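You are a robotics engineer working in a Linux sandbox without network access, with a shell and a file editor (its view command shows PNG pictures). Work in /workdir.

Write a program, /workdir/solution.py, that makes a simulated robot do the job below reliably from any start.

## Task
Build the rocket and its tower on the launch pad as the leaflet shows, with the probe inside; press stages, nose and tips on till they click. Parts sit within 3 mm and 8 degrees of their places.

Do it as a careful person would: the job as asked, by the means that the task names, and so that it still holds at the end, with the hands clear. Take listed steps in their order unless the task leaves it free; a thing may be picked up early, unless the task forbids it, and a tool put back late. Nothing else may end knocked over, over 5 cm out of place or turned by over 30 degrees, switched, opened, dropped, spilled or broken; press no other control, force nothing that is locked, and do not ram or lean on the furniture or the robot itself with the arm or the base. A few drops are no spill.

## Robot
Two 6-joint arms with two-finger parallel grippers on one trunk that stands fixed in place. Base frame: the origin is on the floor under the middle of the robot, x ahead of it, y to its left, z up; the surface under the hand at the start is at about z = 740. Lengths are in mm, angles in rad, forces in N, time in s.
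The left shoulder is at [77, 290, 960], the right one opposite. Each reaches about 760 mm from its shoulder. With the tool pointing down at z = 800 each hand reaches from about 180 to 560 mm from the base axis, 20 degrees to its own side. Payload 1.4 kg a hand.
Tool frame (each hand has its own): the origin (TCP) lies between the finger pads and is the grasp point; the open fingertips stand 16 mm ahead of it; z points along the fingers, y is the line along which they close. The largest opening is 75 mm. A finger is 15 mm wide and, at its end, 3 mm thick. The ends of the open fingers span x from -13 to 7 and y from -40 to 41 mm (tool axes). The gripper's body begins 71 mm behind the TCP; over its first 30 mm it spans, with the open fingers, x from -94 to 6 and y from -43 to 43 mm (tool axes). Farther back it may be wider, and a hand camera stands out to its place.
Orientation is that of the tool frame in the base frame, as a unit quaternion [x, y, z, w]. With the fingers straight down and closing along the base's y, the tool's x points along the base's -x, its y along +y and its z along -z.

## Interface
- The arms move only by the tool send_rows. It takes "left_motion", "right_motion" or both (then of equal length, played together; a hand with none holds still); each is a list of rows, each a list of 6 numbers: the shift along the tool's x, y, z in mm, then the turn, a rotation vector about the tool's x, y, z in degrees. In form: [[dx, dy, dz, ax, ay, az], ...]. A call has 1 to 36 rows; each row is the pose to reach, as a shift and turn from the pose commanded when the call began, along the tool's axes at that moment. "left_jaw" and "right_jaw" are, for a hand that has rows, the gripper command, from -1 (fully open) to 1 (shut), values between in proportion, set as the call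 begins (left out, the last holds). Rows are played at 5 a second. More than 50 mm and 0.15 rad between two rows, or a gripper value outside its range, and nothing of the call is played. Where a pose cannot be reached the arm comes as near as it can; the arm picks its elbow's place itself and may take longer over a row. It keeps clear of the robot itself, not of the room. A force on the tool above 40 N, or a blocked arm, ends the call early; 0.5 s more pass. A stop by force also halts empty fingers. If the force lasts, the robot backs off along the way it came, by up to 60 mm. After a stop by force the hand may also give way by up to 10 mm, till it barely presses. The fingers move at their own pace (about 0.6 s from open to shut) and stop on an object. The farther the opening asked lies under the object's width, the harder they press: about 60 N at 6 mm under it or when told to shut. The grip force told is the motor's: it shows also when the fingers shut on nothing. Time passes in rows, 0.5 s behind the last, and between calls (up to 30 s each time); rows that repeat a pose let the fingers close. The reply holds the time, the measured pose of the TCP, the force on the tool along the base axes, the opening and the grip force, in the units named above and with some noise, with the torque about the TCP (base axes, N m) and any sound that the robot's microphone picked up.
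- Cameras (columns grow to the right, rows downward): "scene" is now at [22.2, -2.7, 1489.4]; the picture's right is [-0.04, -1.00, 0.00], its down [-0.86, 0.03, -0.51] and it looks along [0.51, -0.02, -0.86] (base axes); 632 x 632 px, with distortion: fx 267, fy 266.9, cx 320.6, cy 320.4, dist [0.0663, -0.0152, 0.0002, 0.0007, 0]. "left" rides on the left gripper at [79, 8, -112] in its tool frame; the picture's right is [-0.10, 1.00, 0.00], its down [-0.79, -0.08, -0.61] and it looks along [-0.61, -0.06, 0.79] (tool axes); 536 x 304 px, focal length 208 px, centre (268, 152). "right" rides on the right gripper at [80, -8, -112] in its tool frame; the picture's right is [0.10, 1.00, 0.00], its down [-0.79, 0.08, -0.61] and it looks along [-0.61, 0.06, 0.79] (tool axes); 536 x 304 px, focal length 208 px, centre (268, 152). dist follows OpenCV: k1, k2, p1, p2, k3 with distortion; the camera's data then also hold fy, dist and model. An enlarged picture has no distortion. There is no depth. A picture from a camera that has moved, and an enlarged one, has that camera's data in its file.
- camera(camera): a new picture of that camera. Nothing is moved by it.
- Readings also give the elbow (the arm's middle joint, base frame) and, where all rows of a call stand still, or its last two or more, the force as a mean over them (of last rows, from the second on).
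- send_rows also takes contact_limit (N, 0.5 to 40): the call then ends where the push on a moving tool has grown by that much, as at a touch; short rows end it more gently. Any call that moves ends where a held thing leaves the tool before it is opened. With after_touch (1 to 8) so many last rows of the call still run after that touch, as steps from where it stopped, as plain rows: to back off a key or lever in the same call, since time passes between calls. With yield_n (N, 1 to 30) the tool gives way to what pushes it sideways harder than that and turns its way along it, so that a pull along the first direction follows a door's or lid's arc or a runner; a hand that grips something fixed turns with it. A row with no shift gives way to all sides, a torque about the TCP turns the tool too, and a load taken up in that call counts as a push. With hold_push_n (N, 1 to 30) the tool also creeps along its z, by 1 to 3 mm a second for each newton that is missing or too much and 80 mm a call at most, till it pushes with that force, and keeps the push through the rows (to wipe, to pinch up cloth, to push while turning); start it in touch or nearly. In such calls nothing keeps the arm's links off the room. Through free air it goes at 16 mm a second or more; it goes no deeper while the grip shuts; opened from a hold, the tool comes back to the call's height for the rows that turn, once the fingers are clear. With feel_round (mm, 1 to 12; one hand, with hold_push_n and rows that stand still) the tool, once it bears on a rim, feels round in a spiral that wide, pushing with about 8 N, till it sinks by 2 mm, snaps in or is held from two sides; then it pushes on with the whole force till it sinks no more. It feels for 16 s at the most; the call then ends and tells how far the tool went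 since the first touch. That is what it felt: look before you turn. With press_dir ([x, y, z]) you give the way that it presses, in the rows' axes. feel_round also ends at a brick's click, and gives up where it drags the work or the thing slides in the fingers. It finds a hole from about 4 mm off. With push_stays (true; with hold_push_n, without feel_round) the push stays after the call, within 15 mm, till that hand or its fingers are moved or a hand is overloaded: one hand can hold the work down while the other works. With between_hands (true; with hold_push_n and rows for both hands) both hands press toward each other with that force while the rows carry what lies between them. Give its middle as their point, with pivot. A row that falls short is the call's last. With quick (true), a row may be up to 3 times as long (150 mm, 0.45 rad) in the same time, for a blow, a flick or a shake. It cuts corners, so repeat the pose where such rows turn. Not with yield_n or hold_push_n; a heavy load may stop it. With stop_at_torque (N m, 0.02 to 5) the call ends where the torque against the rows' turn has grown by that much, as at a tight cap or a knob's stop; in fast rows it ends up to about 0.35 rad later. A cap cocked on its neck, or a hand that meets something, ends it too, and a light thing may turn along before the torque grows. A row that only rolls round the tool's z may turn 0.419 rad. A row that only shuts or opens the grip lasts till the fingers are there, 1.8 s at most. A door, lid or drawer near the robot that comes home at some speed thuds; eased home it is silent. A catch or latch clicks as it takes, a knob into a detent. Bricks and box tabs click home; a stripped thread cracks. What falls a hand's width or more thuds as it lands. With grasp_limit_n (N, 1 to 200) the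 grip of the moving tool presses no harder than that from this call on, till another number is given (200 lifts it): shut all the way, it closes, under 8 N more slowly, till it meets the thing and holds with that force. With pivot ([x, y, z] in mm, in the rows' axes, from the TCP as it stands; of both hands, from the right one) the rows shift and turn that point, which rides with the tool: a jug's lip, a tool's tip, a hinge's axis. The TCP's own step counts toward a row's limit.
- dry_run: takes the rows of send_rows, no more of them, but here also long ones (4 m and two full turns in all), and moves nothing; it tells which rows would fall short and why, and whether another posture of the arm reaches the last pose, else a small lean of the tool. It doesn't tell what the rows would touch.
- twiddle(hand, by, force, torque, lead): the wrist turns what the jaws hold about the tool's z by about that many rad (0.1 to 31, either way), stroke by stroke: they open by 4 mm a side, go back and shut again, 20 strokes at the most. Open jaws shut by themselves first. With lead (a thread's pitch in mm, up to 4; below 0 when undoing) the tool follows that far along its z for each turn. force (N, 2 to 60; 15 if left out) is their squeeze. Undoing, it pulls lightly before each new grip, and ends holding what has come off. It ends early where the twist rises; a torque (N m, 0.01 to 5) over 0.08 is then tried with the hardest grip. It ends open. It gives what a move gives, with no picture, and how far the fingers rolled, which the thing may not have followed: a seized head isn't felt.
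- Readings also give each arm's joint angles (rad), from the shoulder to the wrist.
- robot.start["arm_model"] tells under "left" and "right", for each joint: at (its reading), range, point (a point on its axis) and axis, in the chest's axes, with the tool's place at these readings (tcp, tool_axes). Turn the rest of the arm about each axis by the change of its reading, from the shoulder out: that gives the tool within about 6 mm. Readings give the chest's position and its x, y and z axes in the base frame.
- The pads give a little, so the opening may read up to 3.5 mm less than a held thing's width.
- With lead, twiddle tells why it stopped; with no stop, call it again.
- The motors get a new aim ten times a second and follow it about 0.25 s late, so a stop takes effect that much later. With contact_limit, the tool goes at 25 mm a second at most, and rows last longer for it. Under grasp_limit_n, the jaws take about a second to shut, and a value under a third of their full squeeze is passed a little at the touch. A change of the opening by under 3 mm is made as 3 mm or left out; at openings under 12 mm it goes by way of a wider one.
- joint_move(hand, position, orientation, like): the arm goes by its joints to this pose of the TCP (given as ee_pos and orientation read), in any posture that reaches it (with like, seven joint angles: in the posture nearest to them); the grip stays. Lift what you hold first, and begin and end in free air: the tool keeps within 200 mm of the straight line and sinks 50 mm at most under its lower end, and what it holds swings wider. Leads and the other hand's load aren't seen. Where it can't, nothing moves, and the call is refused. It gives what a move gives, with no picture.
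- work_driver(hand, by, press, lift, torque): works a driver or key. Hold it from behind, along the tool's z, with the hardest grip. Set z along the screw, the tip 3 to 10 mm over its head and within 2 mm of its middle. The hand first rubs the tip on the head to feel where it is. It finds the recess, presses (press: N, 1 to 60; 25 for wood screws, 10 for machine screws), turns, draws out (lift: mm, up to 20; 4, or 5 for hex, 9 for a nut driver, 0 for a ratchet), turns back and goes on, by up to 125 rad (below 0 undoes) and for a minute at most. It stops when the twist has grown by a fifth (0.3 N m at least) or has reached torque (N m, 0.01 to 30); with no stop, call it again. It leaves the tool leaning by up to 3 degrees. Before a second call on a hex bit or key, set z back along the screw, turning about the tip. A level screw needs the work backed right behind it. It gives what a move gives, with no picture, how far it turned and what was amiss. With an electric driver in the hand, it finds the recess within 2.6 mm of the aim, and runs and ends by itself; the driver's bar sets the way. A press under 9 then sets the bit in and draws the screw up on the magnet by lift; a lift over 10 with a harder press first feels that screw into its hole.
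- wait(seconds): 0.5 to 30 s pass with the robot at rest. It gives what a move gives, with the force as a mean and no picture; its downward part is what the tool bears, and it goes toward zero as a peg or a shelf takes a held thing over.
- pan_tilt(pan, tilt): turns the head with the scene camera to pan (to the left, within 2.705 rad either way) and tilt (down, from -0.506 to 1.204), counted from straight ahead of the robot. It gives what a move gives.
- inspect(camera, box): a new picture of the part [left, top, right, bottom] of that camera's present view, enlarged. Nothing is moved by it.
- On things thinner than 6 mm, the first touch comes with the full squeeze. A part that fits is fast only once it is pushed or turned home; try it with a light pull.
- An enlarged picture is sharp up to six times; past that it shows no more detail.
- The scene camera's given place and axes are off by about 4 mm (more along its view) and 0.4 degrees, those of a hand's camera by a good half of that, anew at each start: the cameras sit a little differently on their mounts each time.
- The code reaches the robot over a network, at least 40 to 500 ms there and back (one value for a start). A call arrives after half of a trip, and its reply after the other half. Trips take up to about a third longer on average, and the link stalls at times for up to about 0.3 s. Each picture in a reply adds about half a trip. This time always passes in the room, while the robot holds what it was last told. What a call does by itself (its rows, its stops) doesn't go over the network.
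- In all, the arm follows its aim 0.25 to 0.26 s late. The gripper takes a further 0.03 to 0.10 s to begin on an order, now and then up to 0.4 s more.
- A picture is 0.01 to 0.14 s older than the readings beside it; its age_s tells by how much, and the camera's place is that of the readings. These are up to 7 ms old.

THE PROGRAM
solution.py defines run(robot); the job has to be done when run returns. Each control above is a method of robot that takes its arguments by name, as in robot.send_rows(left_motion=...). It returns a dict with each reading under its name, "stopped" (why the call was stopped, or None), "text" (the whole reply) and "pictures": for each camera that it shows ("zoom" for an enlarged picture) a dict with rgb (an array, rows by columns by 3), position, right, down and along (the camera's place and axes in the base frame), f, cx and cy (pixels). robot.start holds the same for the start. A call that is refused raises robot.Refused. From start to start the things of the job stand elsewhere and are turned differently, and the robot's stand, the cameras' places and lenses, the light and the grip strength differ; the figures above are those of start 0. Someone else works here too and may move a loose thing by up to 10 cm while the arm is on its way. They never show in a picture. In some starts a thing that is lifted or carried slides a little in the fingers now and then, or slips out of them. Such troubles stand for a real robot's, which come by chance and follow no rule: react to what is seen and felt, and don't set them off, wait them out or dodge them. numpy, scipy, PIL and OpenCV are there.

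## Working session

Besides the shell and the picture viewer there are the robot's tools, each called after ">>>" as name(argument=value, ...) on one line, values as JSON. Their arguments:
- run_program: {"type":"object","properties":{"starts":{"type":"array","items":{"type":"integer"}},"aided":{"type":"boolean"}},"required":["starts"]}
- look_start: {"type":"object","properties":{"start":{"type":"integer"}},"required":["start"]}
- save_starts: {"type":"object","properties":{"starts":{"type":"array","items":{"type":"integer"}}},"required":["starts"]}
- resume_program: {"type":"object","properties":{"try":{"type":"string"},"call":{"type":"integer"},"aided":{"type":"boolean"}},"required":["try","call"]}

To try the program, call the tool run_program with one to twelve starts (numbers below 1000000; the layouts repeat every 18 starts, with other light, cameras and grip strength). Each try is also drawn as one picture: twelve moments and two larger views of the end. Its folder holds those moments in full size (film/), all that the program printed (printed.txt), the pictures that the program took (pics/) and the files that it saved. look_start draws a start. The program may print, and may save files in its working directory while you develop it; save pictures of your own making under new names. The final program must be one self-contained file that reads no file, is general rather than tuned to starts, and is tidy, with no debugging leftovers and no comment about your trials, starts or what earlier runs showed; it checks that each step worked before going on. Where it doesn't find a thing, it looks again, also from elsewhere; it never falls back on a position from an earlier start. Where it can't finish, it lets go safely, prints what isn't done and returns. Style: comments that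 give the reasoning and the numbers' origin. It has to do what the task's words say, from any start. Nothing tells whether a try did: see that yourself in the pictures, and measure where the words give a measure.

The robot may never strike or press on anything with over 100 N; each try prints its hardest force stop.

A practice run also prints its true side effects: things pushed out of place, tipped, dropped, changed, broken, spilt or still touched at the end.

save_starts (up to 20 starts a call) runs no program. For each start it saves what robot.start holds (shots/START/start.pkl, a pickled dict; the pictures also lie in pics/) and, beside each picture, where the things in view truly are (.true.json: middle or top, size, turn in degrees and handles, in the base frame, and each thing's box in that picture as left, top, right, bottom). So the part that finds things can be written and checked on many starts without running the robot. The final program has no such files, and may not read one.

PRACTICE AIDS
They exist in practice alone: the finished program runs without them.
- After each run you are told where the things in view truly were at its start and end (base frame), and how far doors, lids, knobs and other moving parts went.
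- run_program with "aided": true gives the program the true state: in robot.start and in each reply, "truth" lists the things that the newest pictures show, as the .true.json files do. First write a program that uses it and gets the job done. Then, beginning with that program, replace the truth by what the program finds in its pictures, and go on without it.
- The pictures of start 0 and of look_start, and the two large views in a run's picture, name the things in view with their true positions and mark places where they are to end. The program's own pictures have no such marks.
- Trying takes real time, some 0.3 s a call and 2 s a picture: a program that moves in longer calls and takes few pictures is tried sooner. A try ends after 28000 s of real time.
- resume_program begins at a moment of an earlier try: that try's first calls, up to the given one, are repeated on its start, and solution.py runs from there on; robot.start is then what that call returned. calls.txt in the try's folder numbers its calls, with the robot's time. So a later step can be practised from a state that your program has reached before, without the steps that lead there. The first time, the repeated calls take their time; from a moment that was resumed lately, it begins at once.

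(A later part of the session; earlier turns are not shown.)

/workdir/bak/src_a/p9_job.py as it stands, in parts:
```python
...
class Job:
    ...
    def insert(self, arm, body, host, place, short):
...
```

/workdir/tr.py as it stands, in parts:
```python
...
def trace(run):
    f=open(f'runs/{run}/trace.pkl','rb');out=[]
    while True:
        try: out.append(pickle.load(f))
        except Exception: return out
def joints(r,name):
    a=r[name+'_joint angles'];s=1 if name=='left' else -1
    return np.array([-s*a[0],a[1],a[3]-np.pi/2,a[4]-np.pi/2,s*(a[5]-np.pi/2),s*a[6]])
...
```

>>> run_program(starts=[77,78,79,80,81,82,84,85,86,87,88,89], aided=true)

```text
start 77: the program ran to its end; ended at 1399 s after 850 calls; force stops 0; side effects: none; picture: runs/040_start77/film.png
truly, at the start (base frame, mm): rocket tail middle [683.0, -109.0, 774.0], turned 178.0 degrees; rocket fin middle [381.0, -34.0, 766.0], turned 0.0 degrees; rocket fin middle [381.0, -70.0, 766.0], turned 0.0 degrees; rocket fin middle [381.0, -106.0, 766.0], turned 0.0 degrees; rocket fin middle [381.0, -142.0, 766.0], turned 0.0 degrees; space probe middle [452.0, 137.0, 755.0], turned -102.0 degrees; side booster middle [430.0, -370.0, 777.0], turned -134.0 degrees; side booster middle [411.0, -434.0, 777.0], turned 132.0 degrees; side booster middle [698.0, -396.0, 777.0], turned -3.0 degrees; side booster middle [647.0, -247.0, 777.0], turned -112.0 degrees; launch tower middle [631.0, 95.0, 817.0], turned -73.0 degrees; tower arm middle [495.0, -320.0, 746.0], turned -7.0 degrees; lower tank middle [568.0, 262.0, 767.0], turned 72.0 degrees; tapered collar middle [555.0, 60.0, 755.0], turned 1.0 degrees; upper tank middle [458.0, 57.0, 759.0], turned 10.0 degrees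; nose cone middle [398.0, 223.0, 758.0], turned -156.0 degrees
truly, at the end (base frame, mm): rocket tail middle [560.0, -119.0, 787.0], turned -180.0 degrees; rocket fin middle [560.0, -83.0, 791.0], turned 90.0 degrees; rocket fin middle [524.0, -119.0, 791.0], turned -180.0 degrees; rocket fin middle [560.0, -155.0, 791.0], turned -90.0 degrees; side booster middle [594.0, -86.0, 790.0], turned -58.0 degrees; side booster middle [594.0, -152.0, 790.0], turned 140.0 degrees; side booster middle [527.0, -152.0, 790.0], turned 27.0 degrees; side booster middle [527.0, -86.0, 790.0], turned -154.0 degrees; launch tower middle [560.0, -29.0, 830.0], turned -90.0 degrees; tower arm middle [560.0, -57.0, 898.0], turned -90.0 degrees; lower tank middle [560.0, -119.0, 840.0], turned 43.0 degrees; tapered collar middle [560.0, -119.0, 874.0], turned -50.0 degrees; upper tank middle [560.0, -119.0, 899.0], turned -36.0 degrees; nose cone middle [560.0, -119.0, 939.0], turned 139.0 degrees; booster tip middle [594.0, -152.0, 833.0], turned -10.0 degrees; booster tip middle [527.0, -86.0, 833.0], turned 109.0 degrees
Setback: the fin is not where it was
The rocket and its tower are built.

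start 78: the program ran to its end; ended at 1345 s after 761 calls; force stops 0; side effects: none; picture: runs/040_start78/film.png
truly, at the start (base frame, mm): rocket tail middle [433.0, 404.0, 774.0], turned 124.0 degrees; rocket fin middle [347.0, 230.0, 766.0], turned -3.0 degrees; rocket fin middle [345.0, 194.0, 766.0], turned -3.0 degrees; rocket fin middle [343.0, 159.0, 766.0], turned -3.0 degrees; rocket fin middle [341.0, 123.0, 766.0], turned -3.0 degrees; space probe middle [547.0, 204.0, 755.0], turned 62.0 degrees; side booster middle [505.0, -444.0, 777.0], turned 55.0 degrees; side booster middle [357.0, 28.0, 777.0], turned 1.0 degrees; side booster middle [343.0, -53.0, 777.0], turned 28.0 degrees; side booster middle [418.0, -283.0, 777.0], turned -77.0 degrees; launch tower middle [665.0, 153.0, 817.0], turned -54.0 degrees; tower arm middle [536.0, -160.0, 746.0], turned -71.0 degrees; lower tank middle [648.0, 222.0, 767.0], turned 23.0 degrees; tapered collar middle [320.0, 344.0, 755.0], turned 86.0 degrees; upper tank middle [439.0, 211.0, 759.0], turned 88.0 degrees; nose cone middle [668.0, -1.0, 758.0], turned -21.0 degrees
truly, at the end (base frame, mm): rocket tail middle [510.0, 31.0, 787.0], turned 90.0 degrees; rocket fin middle [474.0, 31.0, 791.0], turned -180.0 degrees; rocket fin middle [511.0, -5.0, 791.0], turned -90.0 degrees; rocket fin middle [510.0, 67.0, 791.0], turned 90.0 degrees; side booster middle [477.0, 64.0, 790.0], turned 65.0 degrees; side booster middle [544.0, -2.0, 790.0], turned 11.0 degrees; side booster middle [544.0, 64.0, 790.0], turned 123.0 degrees; side booster middle [477.0, -2.0, 790.0], turned 24.0 degrees; launch tower middle [510.0, 121.0, 830.0], turned 0.0 degrees; tower arm middle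 [522.0, -159.0, 750.0], turned -155.0 degrees; lower tank middle [510.0, 31.0, 839.0], turned -18.0 degrees; tapered collar middle [510.0, 31.0, 874.0], turned -55.0 degrees; upper tank middle [510.0, 31.0, 899.0], turned 88.0 degrees; nose cone middle [510.0, 31.0, 939.0], turned 166.0 degrees; booster tip middle [544.0, 64.0, 833.0], turned -97.0 degrees; booster tip middle [477.0, 64.0, 833.0], turned -179.0 degrees
Setback: the tower arm has slipped out
Setback: the tower arm is not in the hand
Setback: no way is found to fit the tower arm
Setback: no way is found to fit the tower arm
Setback: no way is found to fit the tower arm
Setback: no way is found to fit the tower arm
Not done: tower arm

start 79: the program ran to its end; ended at 1604 s after 765 calls; force stops 0; side effects: none; picture: runs/040_start79/film.png
truly, at the start (base frame, mm): rocket tail middle [307.0, 127.0, 774.0], turned -125.0 degrees; rocket fin middle [214.0, 12.0, 766.0], turned 34.0 degrees; rocket fin middle [234.0, -18.0, 766.0], turned 34.0 degrees; rocket fin middle [254.0, -48.0, 766.0], turned 34.0 degrees; rocket fin middle [273.0, -78.0, 766.0], turned 34.0 degrees; space probe middle [534.0, 118.0, 755.0], turned 82.0 degrees; side booster middle [363.0, -201.0, 777.0], turned -5.0 degrees; side booster middle [453.0, -246.0, 777.0], turned 166.0 degrees; side booster middle [206.0, -229.0, 777.0], turned 85.0 degrees; side booster middle [524.0, -148.0, 777.0], turned 32.0 degrees; launch tower middle [484.0, 162.0, 817.0], turned -116.0 degrees; tower arm middle [525.0, -350.0, 746.0], turned -115.0 degrees; lower tank middle [401.0, 115.0, 767.0], turned 74.0 degrees; tapered collar middle [520.0, 283.0, 755.0], turned -177.0 degrees; upper tank middle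 [261.0, 321.0, 759.0], turned 170.0 degrees; nose cone middle [535.0, -54.0, 758.0], turned 98.0 degrees
truly, at the end (base frame, mm): rocket tail middle [410.0, -69.0, 787.0], turned -180.0 degrees; rocket fin middle [374.0, -69.0, 791.0], turned -180.0 degrees; rocket fin middle [410.0, -105.0, 791.0], turned -90.0 degrees; rocket fin middle [410.0, -33.0, 791.0], turned 90.0 degrees; side booster middle [377.0, -36.0, 790.0], turned 13.0 degrees; side booster middle [444.0, -36.0, 790.0], turned -153.0 degrees; side booster middle [377.0, -103.0, 790.0], turned -145.0 degrees; side booster middle [444.0, -102.0, 790.0], turned -11.0 degrees; launch tower middle [410.0, 21.0, 830.0], turned -180.0 degrees; tower arm middle [410.0, -7.0, 898.0], turned -90.0 degrees; lower tank middle [410.0, -69.0, 840.0], turned 128.0 degrees; tapered collar middle [410.0, -69.0, 874.0], turned 177.0 degrees; upper tank middle [410.0, -69.0, 899.0], turned 49.0 degrees; nose cone middle [410.0, -69.0, 939.0], turned 178.0 degrees; booster tip middle [444.0, -36.0, 833.0], turned 131.0 degrees; booster tip middle [377.0, -103.0, 833.0], turned -177.0 degrees
Setback: the tip is not where it was
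The rocket and its tower are built.

start 80: the program ran to its end; ended at 1620 s after 865 calls; force stops 0; side effects: none; picture: runs/040_start80/film.png
truly, at the start (base frame, mm): rocket tail middle [350.0, 298.0, 774.0], turned -97.0 degrees; rocket fin middle [301.0, 18.0, 766.0], turned 13.0 degrees; rocket fin middle [309.0, -17.0, 766.0], turned 13.0 degrees; rocket fin middle [317.0, -52.0, 766.0], turned 13.0 degrees; rocket fin middle [325.0, -87.0, 766.0], turned 13.0 degrees; space probe middle [252.0, 257.0, 755.0], turned -45.0 degrees; side booster middle [336.0, -185.0, 777.0], turned -150.0 degrees; side booster middle [401.0, -259.0, 777.0], turned -175.0 degrees; side booster middle [273.0, -299.0, 777.0], turned -62.0 degrees; side booster middle [392.0, -360.0, 777.0], turned -156.0 degrees; launch tower middle [473.0, 121.0, 817.0], turned -74.0 degrees; tower arm middle [503.0, -315.0, 746.0], turned 172.0 degrees; lower tank middle [447.0, 206.0, 767.0], turned -26.0 degrees; tapered collar middle [394.0, 417.0, 755.0], turned -51.0 degrees; upper tank middle [552.0, 228.0, 759.0], turned 160.0 degrees; nose cone middle [539.0, 125.0, 758.0], turned 131.0 degrees
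truly, at the end (base frame, mm): rocket tail middle [460.0, -69.0, 787.0], turned -90.0 degrees; rocket fin middle [424.0, -69.0, 791.0], turned 180.0 degrees; rocket fin middle [460.0, -105.0, 791.0], turned -90.0 degrees; rocket fin middle [460.0, -33.0, 791.0], turned 90.0 degrees; rocket fin middle [497.0, -70.0, 791.0], turned 0.0 degrees; side booster middle [427.0, -36.0, 790.0], turned -129.0 degrees; side booster middle [494.0, -36.0, 790.0], turned 162.0 degrees; side booster middle [427.0, -102.0, 790.0], turned -108.0 degrees; side booster middle [494.0, -102.0, 790.0], turned 101.0 degrees; launch tower middle [460.0, 21.0, 830.0], turned 180.0 degrees; tower arm middle [459.0, -6.0, 898.0], turned -90.0 degrees; lower tank middle [460.0, -69.0, 840.0], turned -49.0 degrees; tapered collar middle [460.0, -69.0, 874.0], turned -76.0 degrees; upper tank middle [460.0, -69.0, 899.0], turned 168.0 degrees; nose cone middle [460.0, -69.0, 939.0], turned -106.0 degrees; booster tip middle [494.0, -36.0, 833.0], turned 86.0 degrees
Setback: the tail has slipped out
Setback: the tail is not in the hand
Setback: the tail is not between the fingers
Setback: the tail does not come over its seat
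The rocket and its tower are built.

start 81: the program ran to its end; ended at 1757 s after 901 calls; force stops 0; side effects: none; picture: runs/040_start81/film.png
truly, at the start (base frame, mm): rocket tail middle [698.0, 159.0, 774.0], turned -31.0 degrees; rocket fin middle [381.0, 99.0, 766.0], turned 6.0 degrees; rocket fin middle [385.0, 64.0, 766.0], turned 6.0 degrees; rocket fin middle [389.0, 28.0, 766.0], turned 6.0 degrees; rocket fin middle [393.0, -8.0, 766.0], turned 6.0 degrees; space probe middle [455.0, 126.0, 755.0], turned 95.0 degrees; side booster middle [425.0, -164.0, 777.0], turned -119.0 degrees; side booster middle [429.0, -416.0, 777.0], turned 16.0 degrees; side booster middle [470.0, -320.0, 777.0], turned 97.0 degrees; side booster middle [521.0, -352.0, 777.0], turned 92.0 degrees; launch tower middle [564.0, 237.0, 817.0], turned -97.0 degrees; tower arm middle [525.0, -103.0, 746.0], turned 8.0 degrees; lower tank middle [666.0, 332.0, 767.0], turned -98.0 degrees; tapered collar middle [442.0, 388.0, 755.0], turned 33.0 degrees; upper tank middle [324.0, 170.0, 759.0], turned 5.0 degrees; nose cone middle [391.0, 250.0, 758.0], turned 163.0 degrees
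truly, at the end (base frame, mm): rocket tail middle [560.0, 31.0, 787.0], turned -90.0 degrees; rocket fin middle [561.0, 67.0, 791.0], turned 90.0 degrees; rocket fin middle [524.0, 31.0, 791.0], turned -180.0 degrees; rocket fin middle [560.0, -5.0, 791.0], turned -90.0 degrees; side booster middle [594.0, -2.0, 790.0], turned -111.0 degrees; side booster middle [527.0, -2.0, 790.0], turned 70.0 degrees; side booster middle [527.0, 64.0, 790.0], turned 109.0 degrees; side booster middle [593.0, 64.0, 790.0], turned 152.0 degrees; launch tower middle [560.0, 121.0, 830.0], turned -90.0 degrees; tower arm middle [560.0, 93.0, 898.0], turned -90.0 degrees; lower tank middle [560.0, 31.0, 840.0], turned -97.0 degrees; tapered collar middle [560.0, 31.0, 874.0], turned -15.0 degrees; upper tank middle [560.0, 31.0, 899.0], turned -43.0 degrees; nose cone middle [560.0, 31.0, 939.0], turned -169.0 degrees; booster tip middle [594.0, -2.0, 833.0], turned -116.0 degrees; booster tip middle [593.0, 64.0, 833.0], turned 59.0 degrees
Setback: the tail is not where it was
Setback: the fin has slid in the fingers
The rocket and its tower are built.

start 82: the program ran to its end; ended at 1327 s after 754 calls; force stops 0; side effects: none; picture: runs/040_start82/film.png
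truly, at the start (base frame, mm): rocket tail middle [424.0, 344.0, 774.0], turned 56.0 degrees; rocket fin middle [360.0, 144.0, 766.0], turned -23.0 degrees; rocket fin middle [346.0, 111.0, 766.0], turned -23.0 degrees; rocket fin middle [332.0, 78.0, 766.0], turned -23.0 degrees; rocket fin middle [317.0, 45.0, 766.0], turned -23.0 degrees; space probe middle [624.0, 170.0, 755.0], turned 123.0 degrees; side booster middle [496.0, -276.0, 777.0], turned -25.0 degrees; side booster middle [506.0, -76.0, 777.0], turned -118.0 degrees; side booster middle [577.0, -124.0, 777.0], turned 39.0 degrees; side booster middle [333.0, -120.0, 777.0], turned -86.0 degrees; launch tower middle [456.0, 200.0, 817.0], turned -109.0 degrees; tower arm middle [523.0, -187.0, 746.0], turned 175.0 degrees; lower tank middle [391.0, 257.0, 767.0], turned 150.0 degrees; tapered collar middle [377.0, 441.0, 755.0], turned -3.0 degrees; upper tank middle [576.0, 283.0, 759.0], turned -108.0 degrees; nose cone middle [530.0, 407.0, 758.0], turned -121.0 degrees
truly, at the end (base frame, mm): rocket tail middle [510.0, 31.0, 787.0], turned -1.0 degrees; rocket fin middle [474.0, 31.0, 791.0], turned 179.0 degrees; rocket fin middle [546.0, 31.0, 791.0], turned -1.0 degrees; rocket fin middle [511.0, 67.0, 791.0], turned 89.0 degrees; rocket fin middle [509.0, -5.0, 791.0], turned -91.0 degrees; side booster middle [477.0, -2.0, 790.0], turned 15.0 degrees; side booster middle [477.0, 64.0, 790.0], turned -119.0 degrees; side booster middle [544.0, 64.0, 790.0], turned 58.0 degrees; side booster middle [544.0, -2.0, 790.0], turned -66.0 degrees; launch tower middle [510.0, 121.0, 830.0], turned -91.0 degrees; tower arm middle [510.0, 94.0, 898.0], turned -91.0 degrees; lower tank middle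 [510.0, 31.0, 840.0], turned -162.0 degrees; tapered collar middle [510.0, 31.0, 874.0], turned 38.0 degrees; upper tank middle [510.0, 31.0, 899.0], turned -107.0 degrees; nose cone middle [510.0, 31.0, 939.0], turned -148.0 degrees; booster tip middle [477.0, 64.0, 833.0], turned -176.0 degrees
The rocket and its tower are built.

start 84: the program ran to its end; ended at 2286 s after 887 calls; force stops 0; side effects: none; picture: runs/040_start84/film.png
truly, at the start (base frame, mm): rocket tail middle [637.0, 117.0, 774.0], turned 80.0 degrees; rocket fin middle [348.0, 7.0, 766.0], turned 6.0 degrees; rocket fin middle [352.0, -29.0, 766.0], turned 6.0 degrees; rocket fin middle [355.0, -65.0, 766.0], turned 6.0 degrees; rocket fin middle [359.0, -101.0, 766.0], turned 6.0 degrees; space probe middle [409.0, 367.0, 755.0], turned 20.0 degrees; side booster middle [346.0, -160.0, 777.0], turned 129.0 degrees; side booster middle [503.0, -166.0, 777.0], turned -40.0 degrees; side booster middle [531.0, -348.0, 777.0], turned -43.0 degrees; side booster middle [589.0, -137.0, 777.0], turned 147.0 degrees; launch tower middle [524.0, 153.0, 817.0], turned -126.0 degrees; tower arm middle [521.0, -467.0, 746.0], turned -176.0 degrees; lower tank middle [354.0, 122.0, 767.0], turned 65.0 degrees; tapered collar middle [402.0, 232.0, 755.0], turned 18.0 degrees; upper tank middle [339.0, 370.0, 759.0], turned -114.0 degrees; nose cone middle [560.0, 381.0, 758.0], turned -117.0 degrees
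truly, at the end (base frame, mm): rocket tail middle [653.0, -4.0, 779.0], turned -119.0 degrees; rocket fin middle [663.0, 21.0, 755.0], turned 59.0 degrees; rocket fin middle [636.0, -26.0, 755.0], turned -119.0 degrees; rocket fin middle [635.0, -24.0, 803.0], turned -121.0 degrees; rocket fin middle [662.0, 21.0, 803.0], turned 61.0 degrees; space probe middle [409.0, 367.0, 755.0], turned 20.0 degrees; side booster middle [543.0, -52.0, 790.0], turned 145.0 degrees; side booster middle [477.0, 14.0, 790.0], turned -74.0 degrees; side booster middle [543.0, 14.0, 790.0], turned 12.0 degrees; side booster middle [477.0, -52.0, 790.0], turned 163.0 degrees; launch tower middle [524.0, 153.0, 817.0], turned -126.0 degrees; tower arm middle [521.0, -467.0, 746.0], turned -176.0 degrees; lower tank middle [608.0, 22.0, 778.0], turned 58.0 degrees; tapered collar middle [579.0, 39.0, 777.0], turned 60.0 degrees; upper tank middle [324.0, 141.0, 759.0], turned -154.0 degrees; nose cone middle [560.0, 381.0, 758.0], turned -117.0 degrees
Setback: the tip is not where it was
Setback: the left arm did not get where it was sent
Setback: the collar is not as it was left
Setback: the collar is not where it was
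Setback: the lower tank is not where it was
Setback: no way is found to fit the tail
Setback: no way is found to fit the tail
Setback: no way is found to fit the tail
Setback: no way is found to fit the tail
Not done: tail, lower tank, collar, upper tank, probe, nose, tower, tower arm

start 85: the program ran to its end; ended at 2300 s after 1027 calls; force stops 0; side effects: none; picture: runs/040_start85/film.png
truly, at the start (base frame, mm): rocket tail middle [570.0, 344.0, 774.0], turned -101.0 degrees; rocket fin middle [436.0, 158.0, 766.0], turned -1.0 degrees; rocket fin middle [435.0, 122.0, 766.0], turned -1.0 degrees; rocket fin middle [434.0, 86.0, 766.0], turned -1.0 degrees; rocket fin middle [433.0, 50.0, 766.0], turned -1.0 degrees; space probe middle [383.0, 263.0, 755.0], turned -5.0 degrees; side booster middle [506.0, 210.0, 777.0], turned -43.0 degrees; side booster middle [402.0, -1.0, 777.0], turned -103.0 degrees; side booster middle [579.0, -208.0, 777.0], turned 98.0 degrees; side booster middle [690.0, -45.0, 777.0], turned -73.0 degrees; launch tower middle [687.0, 201.0, 817.0], turned -68.0 degrees; tower arm middle [612.0, -86.0, 746.0], turned 174.0 degrees; lower tank middle [415.0, 468.0, 767.0], turned 87.0 degrees; tapered collar middle [332.0, 366.0, 755.0], turned -138.0 degrees; upper tank middle [489.0, 288.0, 759.0], turned -42.0 degrees; nose cone middle [690.0, 341.0, 758.0], turned 83.0 degrees
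truly, at the end (base frame, mm): rocket tail middle [641.0, 32.0, 788.0], turned -91.0 degrees; rocket fin middle [638.0, 5.0, 811.0], turned -87.0 degrees; rocket fin middle [637.0, 58.0, 813.0], turned 89.0 degrees; space probe middle [405.0, -147.0, 755.0], turned -127.0 degrees; side booster middle [593.0, -5.0, 791.0], turned -102.0 degrees; side booster middle [594.0, 67.0, 791.0], turned -34.0 degrees; side booster middle [472.0, 104.0, 752.0], turned 179.0 degrees; side booster middle [527.0, -2.0, 790.0], turned -74.0 degrees; launch tower middle [687.0, 201.0, 817.0], turned -68.0 degrees; tower arm middle [612.0, -86.0, 746.0], turned 174.0 degrees; lower tank middle [589.0, 31.0, 790.0], turned 91.0 degrees; tapered collar middle [555.0, 30.0, 791.0], turned 94.0 degrees; upper tank middle [529.0, 30.0, 792.0], turned -84.0 degrees; nose cone middle [690.0, 341.0, 758.0], turned 83.0 degrees; booster tip middle [527.0, -2.0, 833.0], turned -48.0 degrees; booster tip middle [593.0, -8.0, 834.0], turned 89.0 degrees
Setback: the left arm did not get where it was sent
Setback: the left arm did not get where it was sent
Setback: the upper tank is not as it was left
Setback: the upper tank is not where it was
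Setback: the collar is not where it was
Setback: the lower tank is not where it was
Setback: no way is found to fit the tail
Setback: no way is found to fit the tail
Setback: no way is found to fit the tail
Setback: no way is found to fit the tail
Not done: tail, lower tank, collar, upper tank, probe, nose, tower, tower arm

start 86: the program ran to its end; ended at 1238 s after 773 calls; force stops 0; side effects: none; picture: runs/040_start86/film.png
truly, at the start (base frame, mm): rocket tail middle [386.0, 240.0, 774.0], turned 155.0 degrees; rocket fin middle [347.0, 121.0, 766.0], turned -5.0 degrees; rocket fin middle [344.0, 85.0, 766.0], turned -5.0 degrees; rocket fin middle [341.0, 49.0, 766.0], turned -5.0 degrees; rocket fin middle [338.0, 13.0, 766.0], turned -5.0 degrees; space probe middle [303.0, 319.0, 755.0], turned -147.0 degrees; side booster middle [362.0, -260.0, 777.0], turned -122.0 degrees; side booster middle [658.0, -42.0, 777.0], turned -34.0 degrees; side booster middle [653.0, -248.0, 777.0], turned 180.0 degrees; side booster middle [350.0, -63.0, 777.0], turned 170.0 degrees; launch tower middle [463.0, 241.0, 817.0], turned -78.0 degrees; tower arm middle [643.0, -120.0, 746.0], turned 8.0 degrees; lower tank middle [338.0, 476.0, 767.0], turned -2.0 degrees; tapered collar middle [575.0, 325.0, 755.0], turned 167.0 degrees; upper tank middle [676.0, 74.0, 759.0], turned 180.0 degrees; nose cone middle [431.0, 470.0, 758.0], turned 42.0 degrees
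truly, at the end (base frame, mm): rocket tail middle [510.0, 31.0, 787.0], turned 89.0 degrees; rocket fin middle [511.0, 67.0, 791.0], turned 89.0 degrees; rocket fin middle [509.0, -6.0, 791.0], turned -91.0 degrees; rocket fin middle [547.0, 31.0, 791.0], turned -1.0 degrees; rocket fin middle [474.0, 31.0, 791.0], turned 179.0 degrees; side booster middle [544.0, -2.0, 790.0], turned -103.0 degrees; side booster middle [477.0, -2.0, 790.0], turned -15.0 degrees; side booster middle [477.0, 64.0, 790.0], turned 157.0 degrees; side booster middle [544.0, 64.0, 790.0], turned -109.0 degrees; launch tower middle [510.0, 121.0, 830.0], turned -90.0 degrees; tower arm middle [510.0, 94.0, 898.0], turned -90.0 degrees; lower tank middle [510.0, 31.0, 840.0], turned 39.0 degrees; tapered collar middle [510.0, 31.0, 874.0], turned 172.0 degrees; upper tank middle [510.0, 31.0, 899.0], turned -154.0 degrees; nose cone middle [510.0, 31.0, 939.0], turned -160.0 degrees; booster tip middle [477.0, 64.0, 833.0], turned 113.0 degrees
Setback: the tip is not where it was
The rocket and its tower are built.

start 87: the program ran to its end; ended at 1374 s after 810 calls; force stops 0; side effects: none; picture: runs/040_start87/film.png
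truly, at the start (base frame, mm): rocket tail middle [390.0, 144.0, 774.0], turned -4.0 degrees; rocket fin middle [441.0, -7.0, 766.0], turned -2.0 degrees; rocket fin middle [440.0, -43.0, 766.0], turned -2.0 degrees; rocket fin middle [439.0, -79.0, 766.0], turned -2.0 degrees; rocket fin middle [438.0, -115.0, 766.0], turned -2.0 degrees; space probe middle [416.0, 59.0, 755.0], turned 138.0 degrees; side booster middle [621.0, -240.0, 777.0], turned -101.0 degrees; side booster middle [333.0, -45.0, 777.0], turned 148.0 degrees; side booster middle [583.0, -133.0, 777.0], turned -39.0 degrees; side booster middle [555.0, -246.0, 777.0], turned -108.0 degrees; launch tower middle [522.0, 131.0, 817.0], turned -105.0 degrees; tower arm middle [383.0, -267.0, 746.0], turned -89.0 degrees; lower tank middle [486.0, 377.0, 767.0], turned 113.0 degrees; tapered collar middle [651.0, 310.0, 755.0], turned 143.0 degrees; upper tank middle [720.0, 227.0, 759.0], turned 65.0 degrees; nose cone middle [421.0, 239.0, 758.0], turned -170.0 degrees
truly, at the end (base frame, mm): rocket tail middle [560.0, -20.0, 787.0], turned 0.0 degrees; rocket fin middle [560.0, 16.0, 791.0], turned 90.0 degrees; rocket fin middle [523.0, -20.0, 791.0], turned 180.0 degrees; rocket fin middle [559.0, -56.0, 791.0], turned -90.0 degrees; side booster middle [527.0, -53.0, 790.0], turned -73.0 degrees; side booster middle [593.0, -53.0, 790.0], turned 168.0 degrees; side booster middle [593.0, 14.0, 790.0], turned -36.0 degrees; side booster middle [527.0, 14.0, 790.0], turned -128.0 degrees; launch tower middle [560.0, 71.0, 830.0], turned -90.0 degrees; tower arm middle [560.0, 43.0, 898.0], turned -90.0 degrees; lower tank middle [560.0, -20.0, 840.0], turned 93.0 degrees; tapered collar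 middle [560.0, -20.0, 874.0], turned 135.0 degrees; upper tank middle [560.0, -20.0, 899.0], turned 89.0 degrees; nose cone middle [560.0, -20.0, 939.0], turned 174.0 degrees; booster tip middle [527.0, -53.0, 833.0], turned 92.0 degrees; booster tip middle [593.0, 14.0, 833.0], turned 60.0 degrees
The rocket and its tower are built.

start 88: the program ran to its end; ended at 1393 s after 815 calls; force stops 0; side effects: none; picture: runs/040_start88/film.png
truly, at the start (base frame, mm): rocket tail middle [423.0, 320.0, 774.0], turned 115.0 degrees; rocket fin middle [322.0, 28.0, 766.0], turned -14.0 degrees; rocket fin middle [313.0, -7.0, 766.0], turned -14.0 degrees; rocket fin middle [304.0, -42.0, 766.0], turned -14.0 degrees; rocket fin middle [296.0, -77.0, 766.0], turned -14.0 degrees; space probe middle [306.0, 111.0, 755.0], turned 129.0 degrees; side booster middle [569.0, -371.0, 777.0], turned 16.0 degrees; side booster middle [287.0, -263.0, 777.0], turned 7.0 degrees; side booster middle [613.0, -298.0, 777.0], turned -109.0 degrees; side booster middle [356.0, -304.0, 777.0], turned 163.0 degrees; launch tower middle [521.0, 151.0, 817.0], turned -72.0 degrees; tower arm middle [465.0, -301.0, 746.0], turned 63.0 degrees; lower tank middle [576.0, 260.0, 767.0], turned 26.0 degrees; tapered collar middle [606.0, 63.0, 755.0], turned 109.0 degrees; upper tank middle [433.0, 112.0, 759.0], turned -3.0 degrees; nose cone middle [395.0, 237.0, 758.0], turned 82.0 degrees
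truly, at the end (base frame, mm): rocket tail middle [460.0, -69.0, 787.0], turned 0.0 degrees; rocket fin middle [496.0, -69.0, 791.0], turned 0.0 degrees; rocket fin middle [459.0, -33.0, 791.0], turned 90.0 degrees; rocket fin middle [460.0, -105.0, 791.0], turned -90.0 degrees; rocket fin middle [424.0, -69.0, 791.0], turned -180.0 degrees; side booster middle [494.0, -36.0, 790.0], turned 64.0 degrees; side booster middle [427.0, -102.0, 790.0], turned -47.0 degrees; side booster middle [427.0, -36.0, 790.0], turned -142.0 degrees; side booster middle [494.0, -102.0, 790.0], turned -159.0 degrees; launch tower middle [460.0, 21.0, 830.0], turned -180.0 degrees; tower arm middle [460.0, -6.0, 898.0], turned -90.0 degrees; lower tank middle [460.0, -69.0, 840.0], turned -60.0 degrees; tapered collar middle [460.0, -69.0, 874.0], turned 31.0 degrees; upper tank middle [460.0, -69.0, 899.0], turned -43.0 degrees; nose cone middle [460.0, -69.0, 939.0], turned 178.0 degrees; booster tip middle [427.0, -36.0, 833.0], turned -105.0 degrees
The rocket and its tower are built.

start 89: the program ran to its end; ended at 1533 s after 842 calls; force stops 0; side effects: none; picture: runs/040_start89/film.png
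truly, at the start (base frame, mm): rocket tail middle [491.0, 234.0, 774.0], turned -70.0 degrees; rocket fin middle [417.0, 113.0, 766.0], turned 2.0 degrees; rocket fin middle [419.0, 77.0, 766.0], turned 2.0 degrees; rocket fin middle [420.0, 41.0, 766.0], turned 2.0 degrees; rocket fin middle [421.0, 5.0, 766.0], turned 2.0 degrees; space probe middle [609.0, 324.0, 755.0], turned -19.0 degrees; side booster middle [361.0, 233.0, 777.0], turned -9.0 degrees; side booster middle [646.0, -273.0, 777.0], turned -26.0 degrees; side booster middle [379.0, -79.0, 777.0], turned -31.0 degrees; side booster middle [732.0, -44.0, 777.0], turned 90.0 degrees; launch tower middle [580.0, 207.0, 817.0], turned -114.0 degrees; tower arm middle [551.0, -124.0, 746.0], turned 155.0 degrees; lower tank middle [482.0, 458.0, 767.0], turned 15.0 degrees; tapered collar middle [351.0, 435.0, 755.0], turned -102.0 degrees; upper tank middle [399.0, 323.0, 759.0], turned -117.0 degrees; nose cone middle [687.0, 202.0, 758.0], turned 16.0 degrees
truly, at the end (base frame, mm): rocket tail middle [560.0, 31.0, 787.0], turned -90.0 degrees; rocket fin middle [560.0, 67.0, 791.0], turned 90.0 degrees; rocket fin middle [561.0, -5.0, 791.0], turned -90.0 degrees; rocket fin middle [524.0, 31.0, 791.0], turned -180.0 degrees; side booster middle [527.0, 64.0, 790.0], turned -132.0 degrees; side booster middle [594.0, 64.0, 790.0], turned 4.0 degrees; side booster middle [593.0, -2.0, 790.0], turned -21.0 degrees; side booster middle [527.0, -2.0, 790.0], turned 99.0 degrees; launch tower middle [560.0, 121.0, 830.0], turned -91.0 degrees; tower arm middle [560.0, 94.0, 898.0], turned -91.0 degrees; lower tank middle [560.0, 31.0, 840.0], turned -1.0 degrees; tapered collar middle [560.0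, 31.0, 874.0], turned -77.0 degrees; upper tank middle [560.0, 31.0, 899.0], turned 139.0 degrees; nose cone middle [560.0, 31.0, 939.0], turned -69.0 degrees; booster tip middle [593.0, -2.0, 833.0], turned -45.0 degrees; booster tip middle [594.0, 64.0, 833.0], turned -92.0 degrees
The rocket and its tower are built.
```

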